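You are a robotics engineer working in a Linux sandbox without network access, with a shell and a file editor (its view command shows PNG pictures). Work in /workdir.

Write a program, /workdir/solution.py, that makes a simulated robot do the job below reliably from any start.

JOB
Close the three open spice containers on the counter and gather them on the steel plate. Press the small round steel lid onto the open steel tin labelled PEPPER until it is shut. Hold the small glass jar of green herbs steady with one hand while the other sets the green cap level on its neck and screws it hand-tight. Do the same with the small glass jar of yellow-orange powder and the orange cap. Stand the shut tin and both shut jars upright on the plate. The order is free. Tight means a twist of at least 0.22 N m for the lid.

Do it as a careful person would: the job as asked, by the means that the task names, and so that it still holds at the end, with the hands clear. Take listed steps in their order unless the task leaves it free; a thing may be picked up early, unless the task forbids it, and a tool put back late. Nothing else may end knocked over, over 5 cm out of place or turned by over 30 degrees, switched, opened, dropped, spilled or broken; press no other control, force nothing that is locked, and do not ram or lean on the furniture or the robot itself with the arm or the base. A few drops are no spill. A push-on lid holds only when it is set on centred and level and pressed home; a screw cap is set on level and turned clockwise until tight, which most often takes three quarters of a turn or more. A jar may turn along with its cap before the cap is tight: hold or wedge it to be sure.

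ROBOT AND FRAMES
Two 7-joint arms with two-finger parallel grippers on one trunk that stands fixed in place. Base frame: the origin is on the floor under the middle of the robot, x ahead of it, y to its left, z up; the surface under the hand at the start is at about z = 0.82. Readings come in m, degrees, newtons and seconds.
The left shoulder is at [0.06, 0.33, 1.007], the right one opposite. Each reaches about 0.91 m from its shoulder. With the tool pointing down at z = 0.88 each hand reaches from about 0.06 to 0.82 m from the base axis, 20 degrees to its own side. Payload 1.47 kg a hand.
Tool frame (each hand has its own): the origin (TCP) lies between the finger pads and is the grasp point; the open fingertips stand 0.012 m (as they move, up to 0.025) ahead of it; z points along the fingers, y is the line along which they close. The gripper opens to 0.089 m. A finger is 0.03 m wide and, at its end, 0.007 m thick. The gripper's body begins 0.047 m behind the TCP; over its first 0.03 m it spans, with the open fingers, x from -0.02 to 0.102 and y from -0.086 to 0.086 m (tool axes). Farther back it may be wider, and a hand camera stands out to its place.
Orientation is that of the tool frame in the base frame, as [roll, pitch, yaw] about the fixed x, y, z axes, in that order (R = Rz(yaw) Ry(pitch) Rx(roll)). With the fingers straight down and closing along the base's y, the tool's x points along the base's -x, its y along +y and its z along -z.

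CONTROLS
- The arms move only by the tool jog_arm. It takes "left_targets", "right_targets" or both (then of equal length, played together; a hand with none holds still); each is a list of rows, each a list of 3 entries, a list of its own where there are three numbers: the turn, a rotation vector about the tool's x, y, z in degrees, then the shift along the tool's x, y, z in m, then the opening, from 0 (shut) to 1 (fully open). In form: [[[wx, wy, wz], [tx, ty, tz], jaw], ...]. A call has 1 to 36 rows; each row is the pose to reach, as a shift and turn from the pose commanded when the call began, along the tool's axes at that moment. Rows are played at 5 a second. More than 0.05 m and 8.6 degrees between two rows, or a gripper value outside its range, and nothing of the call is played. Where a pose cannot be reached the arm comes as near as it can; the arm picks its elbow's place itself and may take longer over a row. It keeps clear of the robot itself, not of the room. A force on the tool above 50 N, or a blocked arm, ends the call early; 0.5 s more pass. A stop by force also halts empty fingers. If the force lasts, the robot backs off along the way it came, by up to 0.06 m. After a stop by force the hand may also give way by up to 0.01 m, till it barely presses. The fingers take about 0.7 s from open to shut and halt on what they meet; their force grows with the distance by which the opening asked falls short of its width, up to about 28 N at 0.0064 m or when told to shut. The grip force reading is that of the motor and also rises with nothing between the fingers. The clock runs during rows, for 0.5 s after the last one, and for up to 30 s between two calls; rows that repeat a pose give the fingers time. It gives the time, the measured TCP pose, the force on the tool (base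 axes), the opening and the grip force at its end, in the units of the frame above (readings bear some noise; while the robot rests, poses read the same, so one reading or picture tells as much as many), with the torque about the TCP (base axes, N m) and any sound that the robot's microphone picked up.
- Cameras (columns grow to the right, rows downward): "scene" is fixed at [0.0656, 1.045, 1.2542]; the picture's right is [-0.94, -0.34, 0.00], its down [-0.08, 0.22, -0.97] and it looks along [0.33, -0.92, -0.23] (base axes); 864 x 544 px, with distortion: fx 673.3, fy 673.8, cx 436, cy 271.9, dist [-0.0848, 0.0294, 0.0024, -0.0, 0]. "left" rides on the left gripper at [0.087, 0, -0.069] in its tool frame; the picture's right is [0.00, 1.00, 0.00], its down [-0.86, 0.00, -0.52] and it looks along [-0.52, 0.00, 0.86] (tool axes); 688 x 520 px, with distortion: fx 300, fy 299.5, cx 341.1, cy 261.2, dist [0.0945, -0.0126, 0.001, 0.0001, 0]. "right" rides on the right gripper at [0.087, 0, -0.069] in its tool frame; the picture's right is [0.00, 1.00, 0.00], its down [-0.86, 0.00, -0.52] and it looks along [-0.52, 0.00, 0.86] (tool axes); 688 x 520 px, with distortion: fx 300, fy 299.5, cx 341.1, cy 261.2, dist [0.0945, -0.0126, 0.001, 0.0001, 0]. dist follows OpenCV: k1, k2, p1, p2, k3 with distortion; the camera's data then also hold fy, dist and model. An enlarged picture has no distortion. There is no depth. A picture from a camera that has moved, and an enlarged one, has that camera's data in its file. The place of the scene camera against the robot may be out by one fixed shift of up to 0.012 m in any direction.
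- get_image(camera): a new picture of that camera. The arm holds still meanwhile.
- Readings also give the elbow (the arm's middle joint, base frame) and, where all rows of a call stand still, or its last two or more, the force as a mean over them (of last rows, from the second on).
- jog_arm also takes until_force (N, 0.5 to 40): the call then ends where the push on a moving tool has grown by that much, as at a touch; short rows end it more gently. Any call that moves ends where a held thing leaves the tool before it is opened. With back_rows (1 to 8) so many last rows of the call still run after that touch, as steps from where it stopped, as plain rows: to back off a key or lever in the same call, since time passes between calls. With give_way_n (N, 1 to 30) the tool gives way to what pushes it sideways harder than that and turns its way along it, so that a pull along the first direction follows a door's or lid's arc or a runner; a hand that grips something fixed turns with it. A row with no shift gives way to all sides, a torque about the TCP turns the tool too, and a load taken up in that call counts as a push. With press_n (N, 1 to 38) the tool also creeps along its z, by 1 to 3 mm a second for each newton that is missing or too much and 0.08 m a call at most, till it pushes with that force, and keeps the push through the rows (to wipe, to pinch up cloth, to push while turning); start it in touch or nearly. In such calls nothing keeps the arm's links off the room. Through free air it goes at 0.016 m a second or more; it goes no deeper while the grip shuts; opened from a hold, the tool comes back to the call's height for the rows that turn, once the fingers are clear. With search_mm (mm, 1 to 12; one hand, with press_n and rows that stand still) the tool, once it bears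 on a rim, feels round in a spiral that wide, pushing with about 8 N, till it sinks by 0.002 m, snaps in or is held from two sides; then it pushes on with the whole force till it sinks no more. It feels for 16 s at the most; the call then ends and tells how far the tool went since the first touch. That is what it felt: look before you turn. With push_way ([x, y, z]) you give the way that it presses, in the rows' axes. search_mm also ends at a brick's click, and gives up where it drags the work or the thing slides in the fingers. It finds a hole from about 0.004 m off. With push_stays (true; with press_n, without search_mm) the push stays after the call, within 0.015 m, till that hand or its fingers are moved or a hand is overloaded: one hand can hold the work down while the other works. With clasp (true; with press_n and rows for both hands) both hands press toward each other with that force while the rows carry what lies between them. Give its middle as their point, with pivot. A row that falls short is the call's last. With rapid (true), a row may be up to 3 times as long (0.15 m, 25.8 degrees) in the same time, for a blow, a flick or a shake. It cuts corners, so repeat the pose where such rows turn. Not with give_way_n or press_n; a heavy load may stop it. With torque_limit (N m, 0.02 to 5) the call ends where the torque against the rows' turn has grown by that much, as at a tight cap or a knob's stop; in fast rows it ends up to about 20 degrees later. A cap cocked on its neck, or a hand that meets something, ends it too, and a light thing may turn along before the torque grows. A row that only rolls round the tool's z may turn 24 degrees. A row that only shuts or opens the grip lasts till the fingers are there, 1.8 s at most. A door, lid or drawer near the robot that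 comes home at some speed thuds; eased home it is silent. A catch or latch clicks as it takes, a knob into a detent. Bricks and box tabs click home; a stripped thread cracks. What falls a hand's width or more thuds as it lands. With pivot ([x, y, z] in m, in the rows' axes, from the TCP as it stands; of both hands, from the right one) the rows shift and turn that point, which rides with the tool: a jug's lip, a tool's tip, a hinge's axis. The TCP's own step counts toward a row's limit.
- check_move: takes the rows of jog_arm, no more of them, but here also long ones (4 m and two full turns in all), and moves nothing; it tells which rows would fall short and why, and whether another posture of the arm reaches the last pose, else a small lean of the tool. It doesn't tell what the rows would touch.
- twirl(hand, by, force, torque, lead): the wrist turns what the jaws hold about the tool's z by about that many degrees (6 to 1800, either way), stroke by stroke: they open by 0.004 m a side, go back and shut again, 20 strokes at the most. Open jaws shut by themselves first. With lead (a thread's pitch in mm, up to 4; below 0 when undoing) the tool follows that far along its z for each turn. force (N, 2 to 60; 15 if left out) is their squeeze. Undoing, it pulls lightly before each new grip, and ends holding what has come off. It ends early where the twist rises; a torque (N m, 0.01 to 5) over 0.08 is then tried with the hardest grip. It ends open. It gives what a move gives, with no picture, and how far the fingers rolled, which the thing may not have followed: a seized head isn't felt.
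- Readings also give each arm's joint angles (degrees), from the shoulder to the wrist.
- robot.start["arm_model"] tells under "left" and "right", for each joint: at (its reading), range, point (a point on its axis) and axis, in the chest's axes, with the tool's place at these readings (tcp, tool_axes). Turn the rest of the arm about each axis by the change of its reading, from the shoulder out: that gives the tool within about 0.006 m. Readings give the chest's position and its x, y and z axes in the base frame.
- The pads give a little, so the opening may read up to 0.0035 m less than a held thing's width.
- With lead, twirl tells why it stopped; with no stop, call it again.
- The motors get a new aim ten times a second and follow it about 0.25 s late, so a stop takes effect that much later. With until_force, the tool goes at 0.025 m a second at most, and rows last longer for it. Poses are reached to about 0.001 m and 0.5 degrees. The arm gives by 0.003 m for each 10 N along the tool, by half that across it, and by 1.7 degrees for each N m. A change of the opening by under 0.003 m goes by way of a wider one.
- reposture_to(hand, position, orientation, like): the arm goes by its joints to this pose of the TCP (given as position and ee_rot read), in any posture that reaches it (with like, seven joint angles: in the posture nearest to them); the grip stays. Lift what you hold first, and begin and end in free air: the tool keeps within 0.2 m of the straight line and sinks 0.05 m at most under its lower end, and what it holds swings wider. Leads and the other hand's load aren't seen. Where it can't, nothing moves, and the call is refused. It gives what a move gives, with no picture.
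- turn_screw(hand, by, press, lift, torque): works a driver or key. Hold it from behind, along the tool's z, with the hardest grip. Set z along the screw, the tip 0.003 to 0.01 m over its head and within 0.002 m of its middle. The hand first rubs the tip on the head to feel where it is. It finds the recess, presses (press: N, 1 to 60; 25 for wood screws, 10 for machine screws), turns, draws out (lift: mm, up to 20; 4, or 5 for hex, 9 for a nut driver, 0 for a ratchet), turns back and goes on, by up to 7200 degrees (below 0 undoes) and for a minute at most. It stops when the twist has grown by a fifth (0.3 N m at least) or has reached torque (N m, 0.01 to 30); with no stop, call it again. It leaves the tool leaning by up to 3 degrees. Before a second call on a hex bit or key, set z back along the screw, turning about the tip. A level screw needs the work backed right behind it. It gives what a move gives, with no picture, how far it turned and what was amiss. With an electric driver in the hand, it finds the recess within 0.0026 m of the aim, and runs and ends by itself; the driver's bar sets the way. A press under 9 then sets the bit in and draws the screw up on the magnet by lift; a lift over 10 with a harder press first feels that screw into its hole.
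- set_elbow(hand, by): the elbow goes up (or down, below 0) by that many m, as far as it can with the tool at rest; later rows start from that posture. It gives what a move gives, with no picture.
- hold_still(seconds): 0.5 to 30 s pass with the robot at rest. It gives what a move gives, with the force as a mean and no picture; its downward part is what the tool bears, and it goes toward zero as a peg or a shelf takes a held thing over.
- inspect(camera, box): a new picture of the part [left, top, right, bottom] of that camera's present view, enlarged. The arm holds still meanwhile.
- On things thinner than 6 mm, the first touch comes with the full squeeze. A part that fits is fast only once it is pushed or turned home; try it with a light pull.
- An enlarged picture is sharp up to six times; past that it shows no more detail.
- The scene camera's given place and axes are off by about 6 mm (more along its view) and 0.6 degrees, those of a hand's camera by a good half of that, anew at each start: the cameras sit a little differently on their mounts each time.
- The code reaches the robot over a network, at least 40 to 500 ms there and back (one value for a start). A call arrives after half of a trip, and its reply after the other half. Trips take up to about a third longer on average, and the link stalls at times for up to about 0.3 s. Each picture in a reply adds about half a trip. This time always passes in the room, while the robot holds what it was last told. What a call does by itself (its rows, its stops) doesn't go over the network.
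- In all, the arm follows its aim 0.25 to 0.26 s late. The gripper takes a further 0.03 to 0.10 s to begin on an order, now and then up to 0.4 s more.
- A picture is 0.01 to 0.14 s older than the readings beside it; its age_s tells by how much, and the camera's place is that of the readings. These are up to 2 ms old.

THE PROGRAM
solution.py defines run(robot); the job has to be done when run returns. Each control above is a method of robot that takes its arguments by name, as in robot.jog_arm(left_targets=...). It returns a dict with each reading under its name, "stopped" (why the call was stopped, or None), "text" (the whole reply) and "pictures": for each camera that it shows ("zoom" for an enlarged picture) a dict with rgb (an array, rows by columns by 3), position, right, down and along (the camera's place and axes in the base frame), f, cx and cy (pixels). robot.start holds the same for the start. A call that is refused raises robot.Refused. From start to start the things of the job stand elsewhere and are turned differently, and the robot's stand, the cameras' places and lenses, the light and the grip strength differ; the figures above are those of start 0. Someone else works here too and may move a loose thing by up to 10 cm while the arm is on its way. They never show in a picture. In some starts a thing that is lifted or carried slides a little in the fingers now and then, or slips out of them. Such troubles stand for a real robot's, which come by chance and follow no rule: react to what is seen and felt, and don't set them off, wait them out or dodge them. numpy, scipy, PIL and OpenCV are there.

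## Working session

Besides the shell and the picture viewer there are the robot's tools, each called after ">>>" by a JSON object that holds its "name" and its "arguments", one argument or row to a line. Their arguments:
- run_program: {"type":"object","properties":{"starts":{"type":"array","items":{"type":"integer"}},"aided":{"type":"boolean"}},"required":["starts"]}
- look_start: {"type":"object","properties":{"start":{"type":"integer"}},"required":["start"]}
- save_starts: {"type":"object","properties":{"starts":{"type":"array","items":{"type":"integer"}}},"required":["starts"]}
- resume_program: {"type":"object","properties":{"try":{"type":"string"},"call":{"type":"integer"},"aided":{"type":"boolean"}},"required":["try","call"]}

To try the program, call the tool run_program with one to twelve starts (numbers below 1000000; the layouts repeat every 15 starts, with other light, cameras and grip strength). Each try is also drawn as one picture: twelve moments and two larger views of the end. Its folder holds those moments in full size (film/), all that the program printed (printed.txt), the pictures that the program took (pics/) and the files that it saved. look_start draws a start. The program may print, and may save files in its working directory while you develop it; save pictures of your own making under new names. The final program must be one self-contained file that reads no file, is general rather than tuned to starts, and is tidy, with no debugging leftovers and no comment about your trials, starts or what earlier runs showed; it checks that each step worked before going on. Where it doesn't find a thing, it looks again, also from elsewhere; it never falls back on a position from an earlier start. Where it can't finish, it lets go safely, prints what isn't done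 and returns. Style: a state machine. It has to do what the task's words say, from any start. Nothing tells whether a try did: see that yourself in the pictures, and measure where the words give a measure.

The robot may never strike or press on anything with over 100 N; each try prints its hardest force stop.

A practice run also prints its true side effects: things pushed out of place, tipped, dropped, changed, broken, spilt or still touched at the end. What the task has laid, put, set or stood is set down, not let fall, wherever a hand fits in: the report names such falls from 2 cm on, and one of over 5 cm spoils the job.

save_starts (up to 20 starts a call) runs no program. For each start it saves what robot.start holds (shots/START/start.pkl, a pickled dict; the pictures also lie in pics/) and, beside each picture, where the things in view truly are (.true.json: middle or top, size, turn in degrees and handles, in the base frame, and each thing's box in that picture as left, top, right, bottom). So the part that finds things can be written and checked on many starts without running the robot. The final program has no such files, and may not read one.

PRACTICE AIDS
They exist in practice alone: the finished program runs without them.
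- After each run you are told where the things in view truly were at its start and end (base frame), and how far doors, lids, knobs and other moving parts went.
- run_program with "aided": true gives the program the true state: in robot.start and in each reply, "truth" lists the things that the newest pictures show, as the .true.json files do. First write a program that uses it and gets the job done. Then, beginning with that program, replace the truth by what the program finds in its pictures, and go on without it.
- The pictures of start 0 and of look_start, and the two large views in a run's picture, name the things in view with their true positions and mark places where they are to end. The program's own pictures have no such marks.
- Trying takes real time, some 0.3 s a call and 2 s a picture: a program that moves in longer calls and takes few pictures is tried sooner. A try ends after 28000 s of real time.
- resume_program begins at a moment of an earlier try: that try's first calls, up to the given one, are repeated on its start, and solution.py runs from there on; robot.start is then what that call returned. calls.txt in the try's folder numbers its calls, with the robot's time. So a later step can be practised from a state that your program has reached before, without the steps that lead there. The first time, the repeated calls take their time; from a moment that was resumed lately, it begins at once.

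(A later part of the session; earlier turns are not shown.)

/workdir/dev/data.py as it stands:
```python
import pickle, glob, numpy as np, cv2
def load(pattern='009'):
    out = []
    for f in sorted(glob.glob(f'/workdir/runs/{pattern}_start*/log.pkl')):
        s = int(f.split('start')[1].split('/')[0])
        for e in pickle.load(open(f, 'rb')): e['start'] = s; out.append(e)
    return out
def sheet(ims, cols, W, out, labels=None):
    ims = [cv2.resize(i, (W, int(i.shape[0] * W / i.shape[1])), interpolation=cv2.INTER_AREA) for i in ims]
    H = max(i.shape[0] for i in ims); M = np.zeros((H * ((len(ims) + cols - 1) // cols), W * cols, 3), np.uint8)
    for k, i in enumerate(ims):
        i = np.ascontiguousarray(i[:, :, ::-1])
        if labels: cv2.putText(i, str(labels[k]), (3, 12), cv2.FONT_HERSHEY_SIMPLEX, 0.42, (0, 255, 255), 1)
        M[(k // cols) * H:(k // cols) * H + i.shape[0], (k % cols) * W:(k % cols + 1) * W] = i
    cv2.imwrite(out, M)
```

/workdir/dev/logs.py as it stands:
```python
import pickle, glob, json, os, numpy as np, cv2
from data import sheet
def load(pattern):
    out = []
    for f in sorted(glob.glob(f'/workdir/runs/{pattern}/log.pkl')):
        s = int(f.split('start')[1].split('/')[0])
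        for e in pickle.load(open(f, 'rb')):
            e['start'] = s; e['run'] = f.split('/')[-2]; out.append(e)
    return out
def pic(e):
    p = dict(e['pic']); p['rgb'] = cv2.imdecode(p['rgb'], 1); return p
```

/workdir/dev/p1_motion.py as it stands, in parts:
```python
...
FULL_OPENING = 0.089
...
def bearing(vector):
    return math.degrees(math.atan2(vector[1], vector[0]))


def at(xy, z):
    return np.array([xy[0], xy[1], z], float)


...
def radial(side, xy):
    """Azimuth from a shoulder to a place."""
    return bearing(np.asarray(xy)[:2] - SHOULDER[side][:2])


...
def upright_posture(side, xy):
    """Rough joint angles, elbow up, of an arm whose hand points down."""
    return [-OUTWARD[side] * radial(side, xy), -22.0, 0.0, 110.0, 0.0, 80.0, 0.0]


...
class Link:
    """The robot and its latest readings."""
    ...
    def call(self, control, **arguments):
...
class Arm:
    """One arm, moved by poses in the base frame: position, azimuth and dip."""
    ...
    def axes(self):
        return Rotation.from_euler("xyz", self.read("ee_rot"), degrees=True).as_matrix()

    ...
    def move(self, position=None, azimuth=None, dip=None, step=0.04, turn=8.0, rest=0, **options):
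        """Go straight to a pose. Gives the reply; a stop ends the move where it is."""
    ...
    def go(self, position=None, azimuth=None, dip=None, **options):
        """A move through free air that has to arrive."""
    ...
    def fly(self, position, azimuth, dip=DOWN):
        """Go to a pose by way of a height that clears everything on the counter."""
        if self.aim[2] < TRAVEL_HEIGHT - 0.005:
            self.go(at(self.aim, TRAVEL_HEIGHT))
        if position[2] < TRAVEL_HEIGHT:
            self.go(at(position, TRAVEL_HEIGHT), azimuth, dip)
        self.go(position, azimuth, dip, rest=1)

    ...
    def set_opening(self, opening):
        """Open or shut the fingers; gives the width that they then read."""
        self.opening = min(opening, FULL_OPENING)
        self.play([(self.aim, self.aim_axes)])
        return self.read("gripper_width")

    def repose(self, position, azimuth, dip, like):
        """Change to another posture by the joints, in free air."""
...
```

View /workdir/runs/015_start12/film.png

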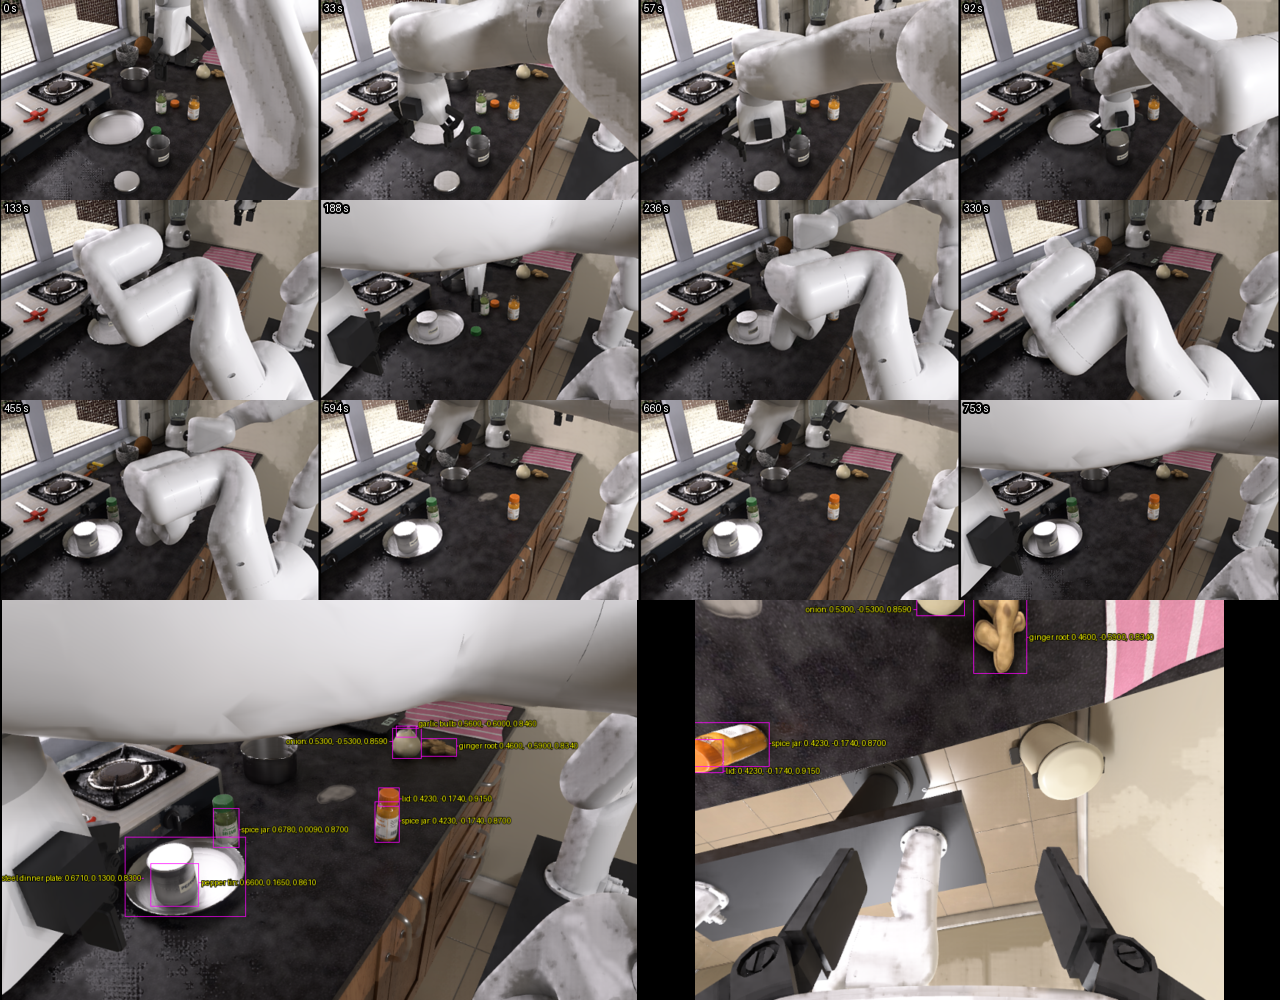

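```bash
cd /workdir/dev; cat > v1.py <<'E'
from logs import *
L = load('015_start12')
S = [e for e in L if 215 <= e['n'] <= 243]
for e in S:
    r = e['readings']; s = e['side']
    print(e['n'], e['tag'], r[s+'_position'], r[s+'_ee_rot'], r[s+'_force'], r[s+'_gripper_width'], r[s+'_grip_force'], [(t['name'], t['centre'], t.get('tilt')) for t in (e['truth'] or []) if t['name'] in ('spice jar','steel dinner plate','pepper tin')])
sheet([pic(e)['rgb'] for e in S], 3, 420, '/tmp/a.png', [f"{e['n']} {e['tag']}" for e in S])
E
python v1.py; ls ../runs/015_start12/pics | head -5; cat ../runs/015_start12/printed.txt | tail -5
```

```text
215 locate plate / plate [0.53, 0.0941, 1.06] [179.9, -21.7, -26.5] [1.0, -0.2, 0.4] 0.0888 0.0 [('pepper tin', [0.641, 0.077, 0.861], 0), ('steel dinner plate', [0.64, 0.04, 0.83], 0), ('spice jar', [0.538, -0.142, 0.87], 0), ('spice jar', [0.422, -0.174, 0.87], 0)]
220 locate green jar / green cap [0.4541, -0.0831, 1.0282] [179.9, -21.7, -34.4] [0.3, 0.4, 0.5] 0.0607 0.1 [('pepper tin', [0.641, 0.077, 0.861], 0), ('steel dinner plate', [0.64, 0.04, 0.83], 0), ('spice jar', [0.538, -0.142, 0.87], 0), ('spice jar', [0.422, -0.174, 0.87], 0)]
228 held green jar [0.5375, -0.142, 0.9282] [179.8, -22.0, -34.5] [-0.2, 0.3, -1.0] 0.0384 28.0 [('pepper tin', [0.641, 0.077, 0.861], 0), ('steel dinner plate', [0.64, 0.04, 0.83], 0), ('spice jar', [0.538, -0.142, 0.878], 0), ('spice jar', [0.422, -0.174, 0.87], 0)]
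231 held green jar [0.6771, 0.0085, 0.9313] [179.9, -22.0, -57.4] [0.9, 0.4, -2.0] 0.0381 28.1 [('pepper tin', [0.66, 0.165, 0.861], 0), ('steel dinner plate', [0.671, 0.13, 0.83], 0), ('spice jar', [0.677, 0.008, 0.881], 0), ('spice jar', [0.422, -0.174, 0.87], 0)]
242 survey [0.4597, 0.1903, 1.1999] [-179.9, -25.0, 0.0] [-0.5, 0.0, 0.1] 0.089 0.0 [('pepper tin', [0.66, 0.165, 0.861], 0), ('steel dinner plate', [0.671, 0.13, 0.83], 0), ('spice jar', [0.678, 0.009, 0.87], 0), ('spice jar', [0.422, -0.174, 0.87], 0)]
243 survey [0.4605, -0.19, 1.1997] [-180.0, -24.8, 0.0] [-0.2, 0.8, 0.5] 0.089 0.1 [('pepper tin', [0.66, 0.165, 0.861], 0), ('steel dinner plate', [0.671, 0.13, 0.83], 0), ('spice jar', [0.678, 0.009, 0.87], 0), ('spice jar', [0.422, -0.174, 0.87], 0)]
000_left.json
000_left.png
000_right.json
000_right.png
000_scene.json
MAKE_ROOM: there is no room to work on the orange jar
MAKE_ROOM: there is no room to work on the orange jar
MAKE_ROOM: there is no room to work on the orange jar
Not done: the orange jar is not on the plate.
troubles 15
```

View /tmp/a.png

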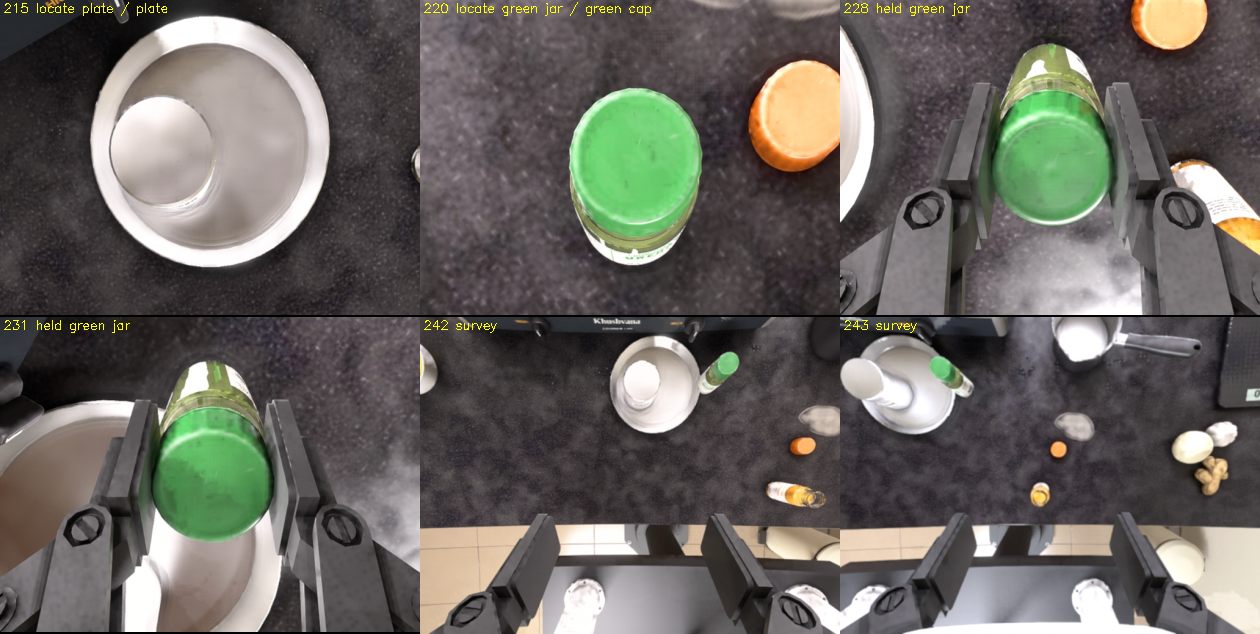

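```bash
cd /workdir/runs; for d in 011_start0 011_start3 015_*; do echo "== $d"; sed 's/\[-\?[0-9]* -\?[0-9.]* -\?[0-9]*\] //g' $d/trace.txt | grep -E 'left the tool|thud|TROUBLE|slid' | awk '/slid/{ s=$0; sub(/.*slid \[/,"",s); sub(/\].*/,"",s); n=split(s,a," "); m=0; for(i=1;i<=n;i++){v=a[i]<0?-a[i]:a[i]; if(v>m)m=v}; if(m>2.2 || $NF!="0") print; next} {print}' | cut -c1-150 | head -14; done
```

```text
== 011_start0
  TROUBLE the lid did not go onto the tin call 58 {'left': ([0.4321, 0.1185, 0.91], [-3.3, -4.8, 32.7, 131.4, 2.6, 52.5, -2.2]), 'right': ([0.3596, -0
   load call 62 lid w 0.0774 slid [-0.6  0.3 -1.9] tilt 1
     call 95 jog_arm left [0.4966, 0.27, 0.9996] F [-0.1, 1.0, -0.1] w 0.0001 stopped in row 4 (left hand): the held thing left the tool; the commande
  TROUBLE the left hand did not arrive: stopped in row 4 (left hand): the held thing left the tool; the commanded pose is now the measured one call 95
  TROUBLE the lid did not go onto the tin call 135 {'left': ([0.4334, 0.1194, 0.9132], [12.2, -4.7, 17.2, 131.4, 1.3, 52.4, 0.2]), 'right': ([0.36, -0
  TROUBLE the left hand did not arrive: it fell short call 138 {'left': ([0.5033, 0.2815, 0.9951], [1.2, -5.8, 4.8, 118.8, 0.6, 66.6, -1.2]), 'right':
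  TROUBLE the lid did not go onto the tin call 187 {'left': ([0.4317, 0.1296, 0.9138], [11.8, -5.6, 16.4, 132.2, 1.6, 53.0, -0.9]), 'right': ([0.3597,
  TROUBLE the left hand did not arrive: it fell short call 190 {'left': ([0.5008, 0.2846, 0.9951], [1.1, -5.9, 4.6, 118.7, 0.4, 67.3, -0.5]), 'right':
  TROUBLE the lid did not go onto the tin call 239 {'left': ([0.4419, 0.1346, 0.9122], [10.9, -4.1, 15.9, 130.9, 1.7, 52.9, -0.1]), 'right': ([0.3598,
  TROUBLE the left hand did not arrive: it fell short call 245 {'left': ([0.5056, 0.2809, 0.8583], [1.3, 4.9, 5.0, 130.5, -0.3, 44.8, -1.0]), 'right':
   load call 249 lid w 0.0763 slid [ 0.6 -0.5 -0.9] tilt 1
   load call 285 lid w 0.0762 slid [0.1 0.1 5. ] tilt 0
  TROUBLE the lid did not go onto the tin call 294 {'left': ([0.4318, 0.13, 0.9176], [11.8, -5.9, 16.2, 131.9, 1.7, 53.6, -1.6]), 'right': ([0.3597, -
   load call 298 lid w 0.0762 slid [-0.2  0.1  5.4] tilt 1
== 011_start3
   load call 52 lid w 0.0773 slid [ 0.5 -0.1  4.4] tilt 1
  TROUBLE the lid did not go onto the tin call 61 {'left': ([0.5099, 0.1648, 0.9102], [-1.1, 5.6, 22.2, 120.6, -3.9, 54.0, 2.4]), 'right': ([0.3599, -
   load call 65 lid w 0.0763 slid [-1.2 -0.5  2.6] tilt 10
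  TROUBLE the lid did not go onto the tin call 108 {'left': ([0.5068, 0.1642, 0.9116], [8.9, 4.5, 11.7, 121.4, -1.5, 53.5, 0.5]), 'right': ([0.3595, -
   load call 112 lid w 0.0784 slid [-0.4 -0.5 -0.7] tilt 1
   load call 148 lid w 0.0784 slid [ 0.2  0.6 -0.1] tilt 1
  TROUBLE the lid did not go onto the tin call 157 {'left': ([0.5065, 0.1775, 0.9101], [7.9, 4.1, 10.6, 122.1, 0.5, 53.7, -1.7]), 'right': ([0.3596, -
   load call 161 lid w 0.0772 slid [ 0.5  0.1 -3.5] tilt 13
   load call 197 lid w 0.0765 slid [ 0.3 -0.  -0.3] tilt 1
  TROUBLE the left hand did not arrive: it fell short call 216 {'left': ([0.497, 0.1802, 0.9878], [8.3, -2.3, 10.4, 116.0, 0.4, 66.2, -0.6]), 'right':
   load call 286 green cap w 0.0382 slid [-0.2 -0.3 -5.9] tilt 0
   load call 395 orange cap w 0.0387 slid [ 0.5  0.3 -0.4] tilt 1
   load call 460 orange jar w 0.0424 slid [ 3.9 -0.   1.1] tilt 1
   load call 463 orange jar w 0.0414 slid [4.4 0.2 2.1] tilt 1
== 015_start0
   load call 237 orange cap w 0.0393 slid [ 0.6 -0.3 -0.5] tilt 1
  TROUBLE the right hand falls short of its goal call 326 {'left': ([0.3603, 0.4999, 1.1499], [-26.2, -23.5, -2.5, 109.7, -0.8, 93.6, -13.3]), 'right'
== 015_start1
   load call 210 green jar w 0.0428 slid [ 0.9  0.4 -0.4] tilt 1
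   load call 253 orange cap w 0.0391 slid [ 0.3 -0.  -0.5] tilt 1
== 015_start11
   load call 86 tin w 0.076 slid [ 0.3 -0.1 -0.3] tilt 1
   load call 89 tin w 0.076 slid [-0.1  0.3 -0.5] tilt 1
   load call 115 green cap w 0.039 slid [-0.3 -0.3 -1.1] tilt 1
   load call 129 green cap w 0.039 slid [-1.   0.6 -3.7] tilt 0
  TROUBLE the right hand falls short of its goal call 341 {'left': ([0.3601, 0.5, 1.1501], [-24.8, -23.2, -3.4, 109.3, -1.3, 94.0, -13.0]), 'right': (
== 015_start12
   load call 228 green jar w 0.0384 slid [-9.5 -0.6 26. ] tilt 0
   load call 231 green jar w 0.0381 slid [-9.6  0.2 26.1] tilt 0
  TROUBLE there is no room to work on the orange jar call 326 {'left': ([0.3599, 0.5005, 1.1503], [-27.2, -23.3, -1.7, 109.5, -0.6, 93.8, -13.9]), 'ri
  TROUBLE there is no room to work on the orange jar call 336 {'left': ([0.46, 0.1899, 1.1998], [1.3, -27.2, 16.3, 112.0, 0.1, 70.3, 17.4]), 'right': 
  TROUBLE there is no room to work on the orange jar call 348 {'left': ([0.4598, 0.1897, 1.2002], [1.4, -27.1, 16.2, 111.9, 0.0, 70.4, 17.6]), 'right'
  TROUBLE there is no room to work on the orange jar call 360 {'left': ([0.4602, 0.1897, 1.1999], [1.4, -27.2, 16.3, 111.9, 0.0, 70.3, 17.7]), 'right'
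  TROUBLE there is no room to work on the orange jar call 372 {'left': ([0.4601, 0.1899, 1.2004], [1.3, -27.2, 16.3, 111.9, 0.0, 70.4, 17.5]), 'right'
  TROUBLE there is no room to work on the orange jar call 384 {'left': ([0.4598, 0.1895, 1.1999], [1.5, -27.2, 16.3, 111.9, -0.2, 70.3, 17.8]), 'right
  TROUBLE there is no room to work on the orange jar call 396 {'left': ([0.4603, 0.1899, 1.2005], [1.2, -26.9, 16.3, 111.5, 0.2, 70.7, 17.4]), 'right'
  TROUBLE there is no room to work on the orange jar call 408 {'left': ([0.4602, 0.19, 1.1998], [1.6, -27.1, 16.1, 112.0, -0.1, 70.2, 17.6]), 'right':
  TROUBLE there is no room to work on the orange jar call 420 {'left': ([0.4602, 0.19, 1.1999], [1.7, -27.1, 16.0, 111.9, 0.0, 70.2, 17.4]), 'right': 
  TROUBLE there is no room to work on the orange jar call 432 {'left': ([0.4603, 0.1909, 1.1999], [1.4, -27.0, 16.2, 111.7, -0.1, 70.6, 17.6]), 'right
  TROUBLE there is no room to work on the orange jar call 444 {'left': ([0.4601, 0.19, 1.1999], [1.6, -27.1, 16.0, 111.9, 0.0, 70.3, 17.4]), 'right': 
  TROUBLE there is no room to work on the orange jar call 456 {'left': ([0.4601, 0.1899, 1.1999], [1.4, -27.1, 16.3, 111.8, 0.0, 70.4, 17.6]), 'right'
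== 015_start13
== 015_start2
     call 47 jog_arm left [0.4517, 0.2187, 0.999] F [-0.3, 0.0, -0.4] w 0.0 stopped in row 4 (left hand): the held thing left the tool; the commanded 
  TROUBLE the left hand was stopped in row 4 (left hand): the held thing left the tool; the commanded pose is now the measured one call 47 {'left': ([
   load call 71 lid w 0.0765 slid [-0.1 -0.1 -0.5] tilt 179
   load call 79 lid w 0.0765 slid [ 0.   0.3 -0.3] tilt 179
  TROUBLE the lid does not go onto the tin call 133 {'left': ([0.4188, -0.0454, 0.9118], [18.1, 14.5, 30.4, 110.4, -8.6, 57.6, -45.5]), 'right': ([0.3
   load call 139 lid w 0.0765 slid [-0.2  0.2 -0.7] tilt 179
   load call 167 lid w 0.0766 slid [-0.3  0.2 -0.4] tilt 180
   load call 171 lid w 0.0766 slid [0.2 0.1 0.1] tilt 179
  TROUBLE the lid does not go onto the tin call 225 {'left': ([0.4176, -0.0461, 0.9129], [18.1, 14.3, 30.7, 110.6, -8.9, 57.5, -45.0]), 'right': ([0.3
   load call 229 lid w 0.0766 slid [-3.9 -0.1 -0.1] tilt 179
   load call 259 lid w 0.076 slid [ 0.6  0.6 -0.3] tilt 180
   load call 265 lid w 0.076 slid [ 0.4  0.2 -0.7] tilt 179
  TROUBLE the lid does not go onto the tin call 319 {'left': ([0.4199, -0.0478, 0.9121], [18.1, 14.9, 30.8, 110.0, -9.3, 57.6, -44.5]), 'right': ([0.3
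   load call 323 lid w 0.076 slid [ 0.3  0.  -0.1] tilt 180
== 015_start4
   load call 49 lid w 0.078 slid [ 0.1 -0.2 -0.6] tilt 1
  TROUBLE the lid does not go onto the tin call 87 {'left': ([0.6113, 0.331, 0.9137], [-15.5, 17.7, 15.9, 104.5, -2.0, 56.9, -61.8]), 'right': ([0.360
   load call 91 lid w 0.078 slid [-0.6  0.3 -0.2] tilt 4
  TROUBLE the lid does not go onto the tin call 163 {'left': ([0.6213, 0.3277, 0.9132], [-3.0, 19.9, 3.6, 100.3, -1.3, 59.5, -61.0]), 'right': ([0.36,
   load call 167 lid w 0.0764 slid [-0.9  0.1 -0.7] tilt 4
   load call 386 orange cap w 0.0391 slid [ 0.1 -0.1 -3.9] tilt 0
   load call 450 orange jar w 0.0426 slid [ 2.3 -0.1  1. ] tilt 1
   load call 455 orange jar w 0.0426 slid [ 2.9 -0.4  0.7] tilt 1
== 015_start5
   load call 132 green cap w 0.0392 slid [-0.1 -0.1 -0.2] tilt 1
   load call 217 green jar w 0.0417 slid [-0.4 -0.1  0.6] tilt 1
   load call 246 orange jar w 0.0432 slid [0.6 0.  0.2] tilt 1
   load call 250 orange jar w 0.0432 slid [0.4 0.  0. ] tilt 1
== 015_start6
   load call 250 orange cap w 0.0388 slid [ 0.1 -0.1 -0.3] tilt 1
   load call 321 orange jar w 0.0416 slid [-0.2  0.1 -0.7] tilt 1
   load call 324 orange jar w 0.0416 slid [-0.1 -0.3  0.1] tilt 1
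== 015_start7
   load call 180 green jar w 0.0419 slid [-1.3 -0.6 -0.6] tilt 1
   load call 287 orange jar w 0.0416 slid [-1.   0.5  5.5] tilt 0
   load call 290 orange jar w 0.0416 slid [-0.6 -0.2  9.2] tilt 0
== 015_start8
  TROUBLE the lid does not go onto the tin call 103 {'left': ([0.4855, 0.1093, 0.9094], [1.0, 6.2, 27.2, 120.2, -3.6, 54.4, -58.7]), 'right': ([0.3598
   load call 109 lid w 0.0786 slid [ 1.   0.1 -1.3] tilt 18
== 015_start9
   load call 47 lid w 0.0779 slid [ 0.5 -0.7 -0.6] tilt 1
  TROUBLE the lid does not go onto the tin call 96 {'left': ([0.4153, 0.0836, 0.9116], [7.0, -3.5, 27.4, 130.0, 2.1, 53.3, -62.4]), 'right': ([0.36, -
   load call 100 lid w 0.0772 slid [-0.5  0.  -1. ] tilt 17
   load call 317 orange cap w 0.0388 slid [-0.5  0.1 -1. ] tilt 1
   load call 329 orange cap w 0.0388 slid [-0.1  0.1 -2. ] tilt 2
```

```bash
cd /workdir/runs; for d in 015_start4 015_start8; do echo "== $d"; sed 's/\[-\?[0-9]* -\?[0-9.]* -\?[0-9]*\] //g' $d/trace.txt | sed -n '/^FETCH/,/^PRESS/p' | sed 's/ (left hand).*//; s/jog_arm left//; s/stopped in //' | cut -c1-130 | head -62; done
```

```text
== 015_start4
FETCH call 33 t 53.1 tin
   locate call 37 l lid/lid az -22 dip 90 xy [0.4501 0.3202] moved 3.2 rise -0.0 shown 1.00 ERR [0.1 0.2] z 0.827 tilt 0
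   load call 45 lid w 0.078 slid [ 0.   0.1 -0.3] tilt 0
SET_LID call 45 t 69.8 tin
   locate call 48 l tin/tin az 2 dip 90 xy [0.5849 0.3442] moved 2.3 rise -0.1 shown 1.00 ERR [-0.1  0.2] z 0.857 tilt 0
   load call 49 lid w 0.078 slid [ 0.1 -0.2 -0.6] tilt 1
     call 52  [0.578, 0.3438, 0.9126] F [0.4, 0.1, -0.2] w 0.078 row 10
     call 54  [0.5878, 0.3444, 0.9131] F [-0.3, 0.3, -0.1] w 0.078 row 7
     call 56  [0.588, 0.3444, 0.913] F [-0.5, 0.0, -0.2] w 0.078 row 4
     call 58  [0.5905, 0.3443, 0.9131] F [0.1, -0.1, -0.8] w 0.078 row 6
     call 60  [0.5926, 0.3444, 0.9132] F [-0.3, -0.7, -0.3] w 0.078 row 6
     call 62  [0.5949, 0.3437, 0.9132] F [-0.2, 0.1, -0.2] w 0.078 row 6
     call 64  [0.597, 0.3425, 0.9127] F [0.8, 0.0, 0.2] w 0.078 row 7
     call 66  [0.5997, 0.3417, 0.9125] F [-0.1, 0.6, 1.0] w 0.078 row 8
     call 67  [0.6, 0.3415, 0.9123] F [0.0, 0.2, 0.2] w 0.078 row 3
     call 69  [0.6004, 0.3408, 0.9128] F [0.2, -0.7, -0.7] w 0.078 row 7
     call 71  [0.6026, 0.3405, 0.9132] F [0.5, 0.5, 0.7] w 0.078 row 6
     call 73  [0.6043, 0.3393, 0.9131] F [0.3, 0.6, -0.2] w 0.078 row 6
     call 75  [0.6052, 0.3377, 0.9135] F [0.9, -0.2, 0.1] w 0.078 row 6
     call 77  [0.6058, 0.3383, 0.9134] F [0.9, 0.6, -0.1] w 0.078 row 3
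     call 79  [0.6083, 0.3352, 0.9133] F [0.3, -0.8, 1.6] w 0.078 row 7
     call 81  [0.6093, 0.3333, 0.9131] F [-0.3, -0.4, -0.5] w 0.078 row 7
     call 83  [0.6098, 0.3335, 0.9137] F [-0.6, 0.5, 0.8] w 0.078 row 5
     call 85  [0.6101, 0.3325, 0.9137] F [0.4, -0.5, 0.1] w 0.078 row 3
     call 87  [0.6113, 0.331, 0.9137] F [-1.2, 0.2, 1.2] w 0.078 row 6
  TROUBLE the lid does not go onto the tin call 87 {'left': ([0.6113, 0.331, 0.9137], [-15.5, 17.7, 15.9, 104.5, -2.0, 56.9, -61.8
RECOVER call 87 t 132.7 tin
   load call 91 lid w 0.078 slid [-0.6  0.3 -0.2] tilt 4
     call 94  [0.449, 0.3222, 0.8383] F [0.5, -0.1, -1.1] w 0.0777 row 11
SURVEY call 99 t 155.0 tin
   identify {'plate': [0.639, 0.141], 'green jar': [0.432, 0.021], 'orange jar': [0.401, -0.337], 'tin': [0.597, 0.345], 'lid': [0
CALIBRATE call 105 t 160.0 tin
CHOOSE call 105 t 160.0 tin
FETCH call 107 t 166.1 tin
   locate call 111 l lid/lid az -41 dip 90 xy [0.4493 0.3225] moved 2.4 rise 0.1 shown 1.00 ERR [0.3 0.5] z 0.827 tilt 0
   load call 117 lid w 0.0773 slid [-0.4  0.2  0. ] tilt 0
SET_LID call 117 t 181.2 tin
   locate call 120 l tin/tin az 2 dip 90 xy [0.5962 0.3444] moved 1.0 rise -0.1 shown 1.00 ERR [0.2 0.4] z 0.857 tilt 0
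   load call 121 lid w 0.0773 slid [-0.1  0.3 -0.5] tilt 0
     call 124  [0.5883, 0.344, 0.9128] F [-0.7, -0.2, 0.5] w 0.0773 row 10
     call 126  [0.5976, 0.3438, 0.9132] F [-1.0, -0.6, 1.1] w 0.0773 row 8
     call 127  [0.5979, 0.3438, 0.9132] F [0.8, -0.3, 0.9] w 0.0773 row 3
     call 129  [0.5993, 0.3436, 0.9132] F [0.2, 0.8, 0.8] w 0.0768 row 7
     call 131  [0.6013, 0.3436, 0.9135] F [-0.7, -0.3, 0.7] w 0.0764 row 7
     call 133  [0.602, 0.3438, 0.9132] F [-1.0, 0.3, 1.1] w 0.0764 row 5
     call 135  [0.6054, 0.3434, 0.9137] F [-0.9, 0.3, 2.8] w 0.0764 row 8
     call 137  [0.6071, 0.3424, 0.9139] F [-0.9, 1.1, 2.4] w 0.0764 row 7
     call 139  [0.6083, 0.3425, 0.9135] F [-0.8, 1.5, 2.4] w 0.0764 row 6
     call 141  [0.6078, 0.3422, 0.9133] F [0.2, 0.0, 1.5] w 0.0764 row 6
     call 143  [0.6103, 0.3407, 0.9127] F [0.7, -0.5, 0.9] w 0.0764 row 7
     call 145  [0.6117, 0.3397, 0.9129] F [1.1, 0.2, 0.6] w 0.0764 row 7
     call 147  [0.6117, 0.3386, 0.9132] F [-0.1, 0.0, 1.8] w 0.0764 row 5
     call 149  [0.6143, 0.3364, 0.9124] F [0.6, -0.3, 0.6] w 0.0764 row 8
     call 150  [0.6144, 0.3364, 0.9124] F [-0.3, 0.4, 0.8] w 0.0764 row 3
     call 152  [0.6145, 0.3365, 0.9133] F [0.0, 0.2, 0.0] w 0.0764 row 5
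     call 154  [0.618, 0.3334, 0.9125] F [-0.1, 0.3, 1.3] w 0.0764 row 8
     call 155  [0.6178, 0.3331, 0.9127] F [-0.4, 0.7, 0.5] w 0.0764 row 2
     call 157  [0.6184, 0.3321, 0.9131] F [0.6, -0.5, -0.6] w 0.0764 row 7
     call 159  [0.6204, 0.3291, 0.9129] F [-0.4, -1.0, 0.1] w 0.0764 row 8
     call 160  [0.6199, 0.3299, 0.9129] F [0.1, -0.8, 0.5] w 0.0764 row 2
     call 162  [0.6213, 0.3279, 0.9131] F [-0.9, 0.5, 0.6] w 0.0764 row 8
     call 163  [0.6213, 0.3277, 0.9132] F [0.2, 0.6, 0.8] w 0.0764 row 3
== 015_start8
FETCH call 41 t 62.3 tin
   locate call 47 l lid/lid az -29 dip 90 xy [0.4501 0.2701] moved 2.5 rise 0.1 shown 1.00 ERR [0.1 0.1] z 0.827 tilt 0
   load call 55 lid w 0.0786 slid [-0.4 -0.2 -0.9] tilt 0
SET_LID call 55 t 84.2 tin
   locate call 58 l tin/tin az -25 dip 90 xy [0.467  0.1423] moved 2.1 rise -0.1 shown 1.00 ERR [-0.   0.3] z 0.857 tilt 0
   load call 59 lid w 0.0786 slid [-0.3 -0.  -0.6] tilt 0
     call 62  [0.4608, 0.1449, 0.9118] F [-0.7, -0.7, 0.4] w 0.0786 row 10
     call 64  [0.4691, 0.1414, 0.9129] F [0.3, 0.7, 0.7] w 0.0786 row 7
     call 66  [0.4702, 0.1416, 0.9125] F [-1.0, 0.3, 0.9] w 0.0786 row 6
     call 68  [0.4721, 0.1397, 0.9126] F [-1.1, 0.5, 0.5] w 0.0786 row 7
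     call 70  [0.4729, 0.1399, 0.913] F [-0.1, -0.4, -0.1] w 0.0786 row 4
     call 72  [0.4748, 0.1389, 0.9126] F [0.6, 0.6, -0.4] w 0.0786 row 6
     call 74  [0.475, 0.1378, 0.9126] F [-0.6, 0.7, 1.1] w 0.0786 row 5
     call 76  [0.4772, 0.137, 0.9123] F [0.1, 0.1, 0.8] w 0.0786 row 4
     call 78  [0.4797, 0.1332, 0.9119] F [-0.6, 0.3, -0.1] w 0.0786 row 8
     call 79  [0.4798, 0.1333, 0.9121] F [-1.2, -0.6, 1.0] w 0.0786 row 2
     call 81  [0.4792, 0.1329, 0.9122] F [-0.2, 0.2, 0.6] w 0.0786 row 6
     call 83  [0.4813, 0.1303, 0.9121] F [-0.5, -0.2, 0.4] w 0.0786 row 5
     call 85  [0.4812, 0.1277, 0.9118] F [0.9, -0.5, -0.5] w 0.0786 row 8
     call 86  [0.4815, 0.1277, 0.9114] F [0.8, -0.1, -0.2] w 0.0786 row 2
     call 88  [0.4827, 0.1266, 0.9118] F [0.0, -0.2, -0.2] w 0.0786 row 5
     call 91  [0.4846, 0.1216, 0.9107] F [0.3, 0.0, -0.7] w 0.0786 row 2
     call 94  [0.4852, 0.1193, 0.9096] F [-0.8, -0.2, -0.5] w 0.0786 row 3
     call 97  [0.4856, 0.1158, 0.9096] F [-0.8, 0.1, 0.1] w 0.0786 row 3
     call 100  [0.4853, 0.1118, 0.9087] F [0.1, 0.5, 0.2] w 0.0786 row 3
     call 103  [0.4855, 0.1093, 0.9094] F [0.7, -0.2, -0.5] w 0.0786 row 3
  TROUBLE the lid does not go onto the tin call 103 {'left': ([0.4855, 0.1093, 0.9094], [1.0, 6.2, 27.2, 120.2, -3.6, 54.4, -58.7]
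RECOVER call 103 t 161.2 tin
   load call 109 lid w 0.0786 slid [ 1.   0.1 -1.3] tilt 18
     call 112  [0.4507, 0.2708, 0.8365] F [-0.1, -0.7, 0.6] w 0.0786 row 11
SURVEY call 117 t 186.5 tin
   identify {'plate': [0.639, 0.091], 'green jar': [0.362, 0.103], 'orange jar': [0.587, -0.317], 'tin': [0.478, 0.139], 'lid': [0
CALIBRATE call 123 t 191.5 tin
CHOOSE call 123 t 191.5 tin
FETCH call 125 t 198.8 tin
   locate call 129 l lid/lid az -18 dip 90 xy [0.4517 0.2721] moved 0.1 rise -0.1 shown 1.00 ERR [-0.3  0.1] z 0.827 tilt 0
   load call 136 lid w 0.0764 slid [-1.   0.2 -0.4] tilt 0
SET_LID call 136 t 215.7 tin
   locate call 142 l tin/tin az -25 dip 90 xy [0.4776 0.1387] moved 0.3 rise 0.1 shown 1.00 ERR [-0.4  0.7] z 0.857 tilt 0
   load call 143 lid w 0.0764 slid [-0.8 -0.2 -0.6] tilt 0
     call 146  [0.4705, 0.1421, 0.9119] F [-0.8, 0.6, 0.4] w 0.0764 row 12
     call 148  [0.4794, 0.1371, 0.9127] F [0.8, 0.7, 0.3] w 0.0764 row 7
     call 150  [0.4811, 0.1367, 0.9125] F [-0.2, 0.8, 0.8] w 0.0764 row 5
     call 153  [0.4832, 0.1347, 0.903] F [0.9, 0.0, 1.1] w 0.0764 row 6
PRESS call 154 t 242.9 tin
FETCH call 203 t 310.1 green jar
   locate call 210 r green cap/green cap az 39 dip 90 xy [0.5003 0.0297] moved 1.3 rise -3.9 shown 1.00 ERR [ 0.3 -0.3] z 0.829 ti
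   load call 220 green cap w 0.0387 slid [-0.3  0.2  0.4] tilt 0
HOLD call 220 t 333.9 green jar
   locate call 233 r green jar/green jar az -42 dip 90 xy [0.3627 0.1039] moved 1.6 rise -5.0 shown 0.70 ERR [-0.3 -0.1] z 0.87 ti
   locate call 239 r green jar/green jar az -42 dip 90 xy [0.3624 0.1037] moved 0.3 rise -7.4 shown 0.58 ERR [-0.6 -0.3] z 0.87 ti
SET_CAP call 239 t 367.4 green jar
   load call 240 green cap w 0.0387 slid [-1.4  0.3 -0.4] tilt 0
     call 243 jog_arm right [0.3612, 0.1044, 0.9468] F [0.2, -0.1, 0.1] w 0.0387 row 8 (right hand): the force on the tool changed
     call 244 jog_arm right [0.3631, 0.1037, 0.9353] F [0.4, 0.7, 0.1] w 0.0387 row 4 (right hand): it sank and bears again, or is
SCREW call 244 t 378.8 green jar
CHOOSE call 296 t 459.5 green jar
GATHER call 296 t 459.5 green jar
   locate call 302 l plate/plate az -22 dip 68 xy [0.64   0.0901] moved 1.0 rise 1.5 shown 1.00 ERR [0.  0.1] z 0.83 tilt 0
   locate call 307 l green jar/green cap az -37 dip 90 xy [0.3626 0.1042] moved 0.5 rise -6.8 shown 1.00 ERR [-0.4  0.2] z 0.87 ti
   load call 315 green jar w 0.0426 slid [-0.2  0.2 -0.3] tilt 0
   load call 322 green jar w 0.0426 slid [ 1.1 -0.2 -0.5] tilt 0
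```

```bash
cd /workdir/dev; cat > v2.py <<'E'
from logs import *
import glob
for d in sorted(glob.glob('/workdir/runs/015_*'))+sorted(glob.glob('/workdir/runs/011_*'))+sorted(glob.glob('/workdir/runs/009_*')):
    try: L = load(d.split('/')[-1])
    except Exception as e: print(d, e); continue
    last = {}
    out = []
    for e in L:
        T = e.get('truth') or []
        for t in T:
            if t['name'] not in ('pepper tin lid','pepper tin','steel dinner plate','lid','spice jar'): continue
            c = np.array(t['centre']); ks = [k for k in last if k[0]==t['name']]
            n = 2 if t['name'] in ('lid','spice jar') else 1
            near = min(ks, key=lambda k: np.linalg.norm(last[k]-c), default=None)
            if near is None or (len(ks) < n and np.linalg.norm(last[near]-c) > .03): last[(t['name'], len(ks))] = c; continue
            dd = np.linalg.norm(last[near]-c)
            if dd > .012 and c[2] < .872 and abs(last[near][2]-c[2])<.002 and abs(c[2]-{'pepper tin lid':.827,'pepper tin':.857,'steel dinner plate':.83,'lid':.829,'spice jar':.87}[t['name']])<.002: out.append((e.get('n'), e.get('tag'), t['name'], round(dd,3)))
            last[near] = c
    print(d.split('/')[-1], out[:6])
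print(L[0]['truth'][0] if L and L[0].get('truth') else None)
E
python v2.py; sed 's/\[-\?[0-9]* -\?[0-9.]* -\?[0-9]*\] //g' ../runs/015_start2/trace.txt | grep -E 'left the tool|thud' | grep -v TROUBLE | cut -c1-300; python - <<'E'
import pickle
s=pickle.load(open('/workdir/shots/0/start.pkl','rb'))
for j in s['arm_model']['left']['joints'] if 'joints' in s['arm_model']['left'] else s['arm_model']['left']: print(j)
E
cat kin.py; cat x1.py
```

```text
015_start0 []
015_start1 []
015_start11 []
015_start12 [(231, 'held green jar', 'steel dinner plate', np.float64(0.095))]
015_start13 []
015_start2 []
015_start4 [(218, 'locate tin / lid', 'pepper tin', np.float64(0.014))]
015_start5 []
015_start6 []
015_start7 []
015_start8 []
015_start9 [(167, 'locate tin / lid', 'pepper tin', np.float64(0.024))]
011_start0 []
011_start3 []
009_start15 []
009_start16 []
009_start17 []
009_start18 []
009_start19 []
009_start20 []
009_start21 []
009_start22 []
{'name': 'pepper tin', 'centre': [0.522, 0.315, 0.857], 'size': [0.072, 0.072, 0.075], 'yaw': -3.0, 'tilt': 0, 'foot_top_z': [0.82, 0.895]}
     call 47 jog_arm left [0.4517, 0.2187, 0.999] F [-0.3, 0.0, -0.4] w 0.0 stopped in row 4 (left hand): the held thing left the tool; the commanded pose is now the measured one ['heard: thud']
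     call 728 jog_arm left [0.3986, 0.1769, 1.0162] F [-0.2, -1.7, 1.2] w 0.0 stopped in row 7 (left hand): the held thing left the tool; the commanded pose is now the measured one ['heard: thud']
     call 1119 jog_arm left [0.4408, 0.3297, 0.874] F [0.3, 0.3, -0.5] w 0.0 stopped in row 4 (left hand): the held thing left the tool; the commanded pose is now the measured one []
at
range
point
axis
slides
tcp
tool_axes
import pickle, math, numpy as np
from scipy.spatial.transform import Rotation as Rot
from lib0 import frame
class Chain:
    def __init__(s, m, chest):
        s.q0 = np.radians(m['at']); s.lo, s.hi = np.radians(m['range']).T
        s.pt = np.array(m['point']) + chest; s.ax = np.array(m['axis']); s.ax /= np.linalg.norm(s.ax, axis=1)[:, None]
        s.p0 = np.array(m['tcp']) + chest; s.R0 = np.array(m['tool_axes']).T
    def fk(s, q):
        Rs = Rot.from_rotvec(s.ax * (q - s.q0)[:, None]).as_matrix()
        R = np.eye(3); t = np.zeros(3); P = []; A = []
        for k in range(7):
            P.append(R @ s.pt[k] + t); A.append(R @ s.ax[k])
            t = t + R @ (s.pt[k] - Rs[k] @ s.pt[k]); R = R @ Rs[k]
        return R @ s.p0 + t, R @ s.R0, np.array(P), np.array(A)
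    def ik(s, p, R, q):
        q = q.copy()
        for it in range(80):
            pp, RR, P, A = s.fk(q)
            e = np.r_[p - pp, 0.3 * Rot.from_matrix(R @ RR.T).as_rotvec()]
            if np.linalg.norm(e) < 5e-4: return q
            J = np.vstack([np.cross(A, pp - P).T, 0.3 * A.T])
            dq = J.T @ np.linalg.solve(J @ J.T + 1e-4 * np.eye(6), e)
            q = np.clip(q + dq * min(1, 0.4 / np.abs(dq).max()), s.lo + 0.05, s.hi - 0.05)
        return None
if __name__ == '__main__':
    st = pickle.load(open('/workdir/shots/0/start.pkl', 'rb'))
    c = Chain(st['arm_model']['left'], np.array(st['chest position']))
    seed = np.radians([17.6, -20.8, 0.9, 155.0, 111.5, 56.3, -137.3])
    np.set_printoptions(precision=2, suppress=True, linewidth=200)
    print(c.fk(seed)[0], c.fk(seed)[2][3:], c.fk(seed)[3][5])
    for xy in [(0.38, 0.1), (0.43, 0.0), (0.55, -0.1), (0.42, -0.17), (0.44, -0.3), (0.55, -0.38), (0.39, -0.5)]:
        rad = math.degrees(math.atan2(xy[1] - 0.33, xy[0] - 0.06))
        print(xy, 'radial', round(rad), round(math.hypot(xy[0] - 0.06, xy[1] - 0.33), 2))
        for az in (-120, -105, -90, -75, -60, -45):
            q = c.ik(np.array([*xy, 0.877]), frame(az, 8), seed)
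            if q is None: print('  ', az, None); continue
            _, _, P, A = c.fk(q)
            print('  ', az, np.degrees(q).round(), 'J6', P[5], 'ax6', A[5], 'elbow', P[3])

def run(robot):
    link = Link(robot); a = Arm(link, "left"); a.opening = 0.0
    def truth():
        t = link.call("get_image", camera="left")["truth"]
        return {x["name"]: x for x in t if "pepper" in x["name"]}
    R = 0.0365; foot = np.array([0, 0, 0.018]); heel = foot + [-R, 0, 0]
    a.go(at(a.aim, 0.925), -30, 90, rest=1)
    tilt = 8
    for az in (-16, -20, -24, -28, -32, -36, -40, -44):
        h = at(heading(az), 0)
        T = truth(); c = np.array(T["pepper tin"]["centre"]); c[2] = 0.895; c0 = c.copy()
        def tcp(p, dip): return p - tool_axes(az, dip) @ heel
        p = c - (R + 0.004) * h + 0.002 * UP
        a.move(tcp(p, 90 - tilt), az, 90 - tilt)
        hit = a.lower(a.aim[2] - 0.014, force=2.0, step=0.002)
        p = a.aim + a.aim_axes @ heel; depth = 0.895 - p[2]
        p = p + 0.0025 * UP
        poses = [(tcp(p + 0.002 * k * h, 90 - tilt), tool_axes(az, 90 - tilt)) for k in range(4)]
        poses += [(tcp(p + (0.006 + 0.003 * k / 8) * h, 90 - tilt * (1 - k / 8)), tool_axes(az, 90 - tilt * (1 - k / 8))) for k in range(1, 9)]
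        r = a.play(poses, until_force=4.0); a.resync(); F2 = a.read("force"); z2 = a.position[2]; T2 = truth()
        print(az, "rel", (T2["pepper tin lid"]["yaw"] - T2["pepper tin"]["yaw"]) % 360, "w", a.read("gripper_width"), "depth", round(depth * 1000, 1), (r["stopped"] or "")[:18], "dip", round(a.dip, 1), "F2", F2, a.read("ft_torque"), z2, "lid", T2["pepper tin lid"]["centre"], T2["pepper tin lid"]["tilt"], "tin", T2["pepper tin"]["centre"], T2["pepper tin"]["tilt"])
        if not r["stopped"]:
            print("    down", a.lower(0.897, force=3, step=0.002), a.position[2])
        a.move(at(a.aim, 0.925), step=0.01, rest=1); a.resync()
```

```bash
cd /workdir/dev; python - <<'E'
import pickle
s=pickle.load(open('/workdir/shots/0/start.pkl','rb'))
m=s['arm_model']['left']
for k in m: print(k, m[k])
print(s['arm_model']['right']['range'])
E
cat > x2.py <<'E'

def run(robot):
    link = Link(robot); a = Arm(link, "left")
    def truth():
        t = link.call("get_image", camera="left")["truth"]
        return {x["name"]: x for x in t if "pepper" in x["name"]}
    a.repose(np.array([0.46, 0.19, 1.2]), 0.0, 80.0, upright_posture("left", (0.46, 0.19)))
    T = truth()
    for name, z in (("pepper tin", 0.82 + 0.065), ("pepper tin lid", 0.82 + 0.018)):
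        c = np.array(T[name]["centre"]); az0 = round(radial("left", c))
        a.set_opening(FULL_OPENING)
        a.fly(at(c, z), az0)
        for k in range(9):
            az = az0 - 5 * k
            a.go(at(c, z), az, rest=1)
            w = a.set_opening(0.0); w2 = a.move(rest=1)["left_gripper_width"]
            t = truth()[name]
            print(name, az, "meas az", round(bearing(a.axes[:, 1]) + 90, 1), "w", w, w2, "yaw", t["yaw"], "rel", round((az - t["yaw"]) % 30, 1), t["centre"], "t", link.readings["time_s"])
            a.set_opening(FULL_OPENING)
E
cat p1_motion.py x2.py > ../solution.py
```

```text
at [45.97, -24.75, -11.93, 107.53, -5.0, 96.73, -145.48]
range [[-175.0, 175.0], [-116.0, 118.0], [-175.0, 175.0], [-3.0, 181.0], [-175.0, 175.0], [-95.0, 178.0], [-175.0, 175.0]]
point [[0.06, 0.33, 0.0], [0.06, 0.33, 0.0], [-0.0253, 0.4182, 0.2661], [0.015, 0.3922, 0.2876], [0.2916, 0.2101, 0.4044], [0.2916, 0.2101, 0.4044], [0.3542, 0.167, 0.3074]]
axis [[0.0, 0.0, -1.0], [0.7189, 0.6951, 0.0], [0.291, -0.301, -0.9082], [0.573, 0.815, -0.0865], [-0.8182, 0.5628, -0.1171], [0.5667, 0.8239, 0.0001], [0.0, -0.0001, 1.0]]
slides [False, False, False, False, False, False, False]
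tcp [0.3542, 0.1671, 0.1576]
tool_axes [[-1.0, 0.0001, 0.0], [0.0001, 1.0, 0.0001], [0.0, 0.0001, -1.0]]
[[-175.0, 175.0], [-116.0, 118.0], [-175.0, 175.0], [-3.0, 181.0], [-175.0, 175.0], [-95.0, 178.0], [-175.0, 175.0]]
```

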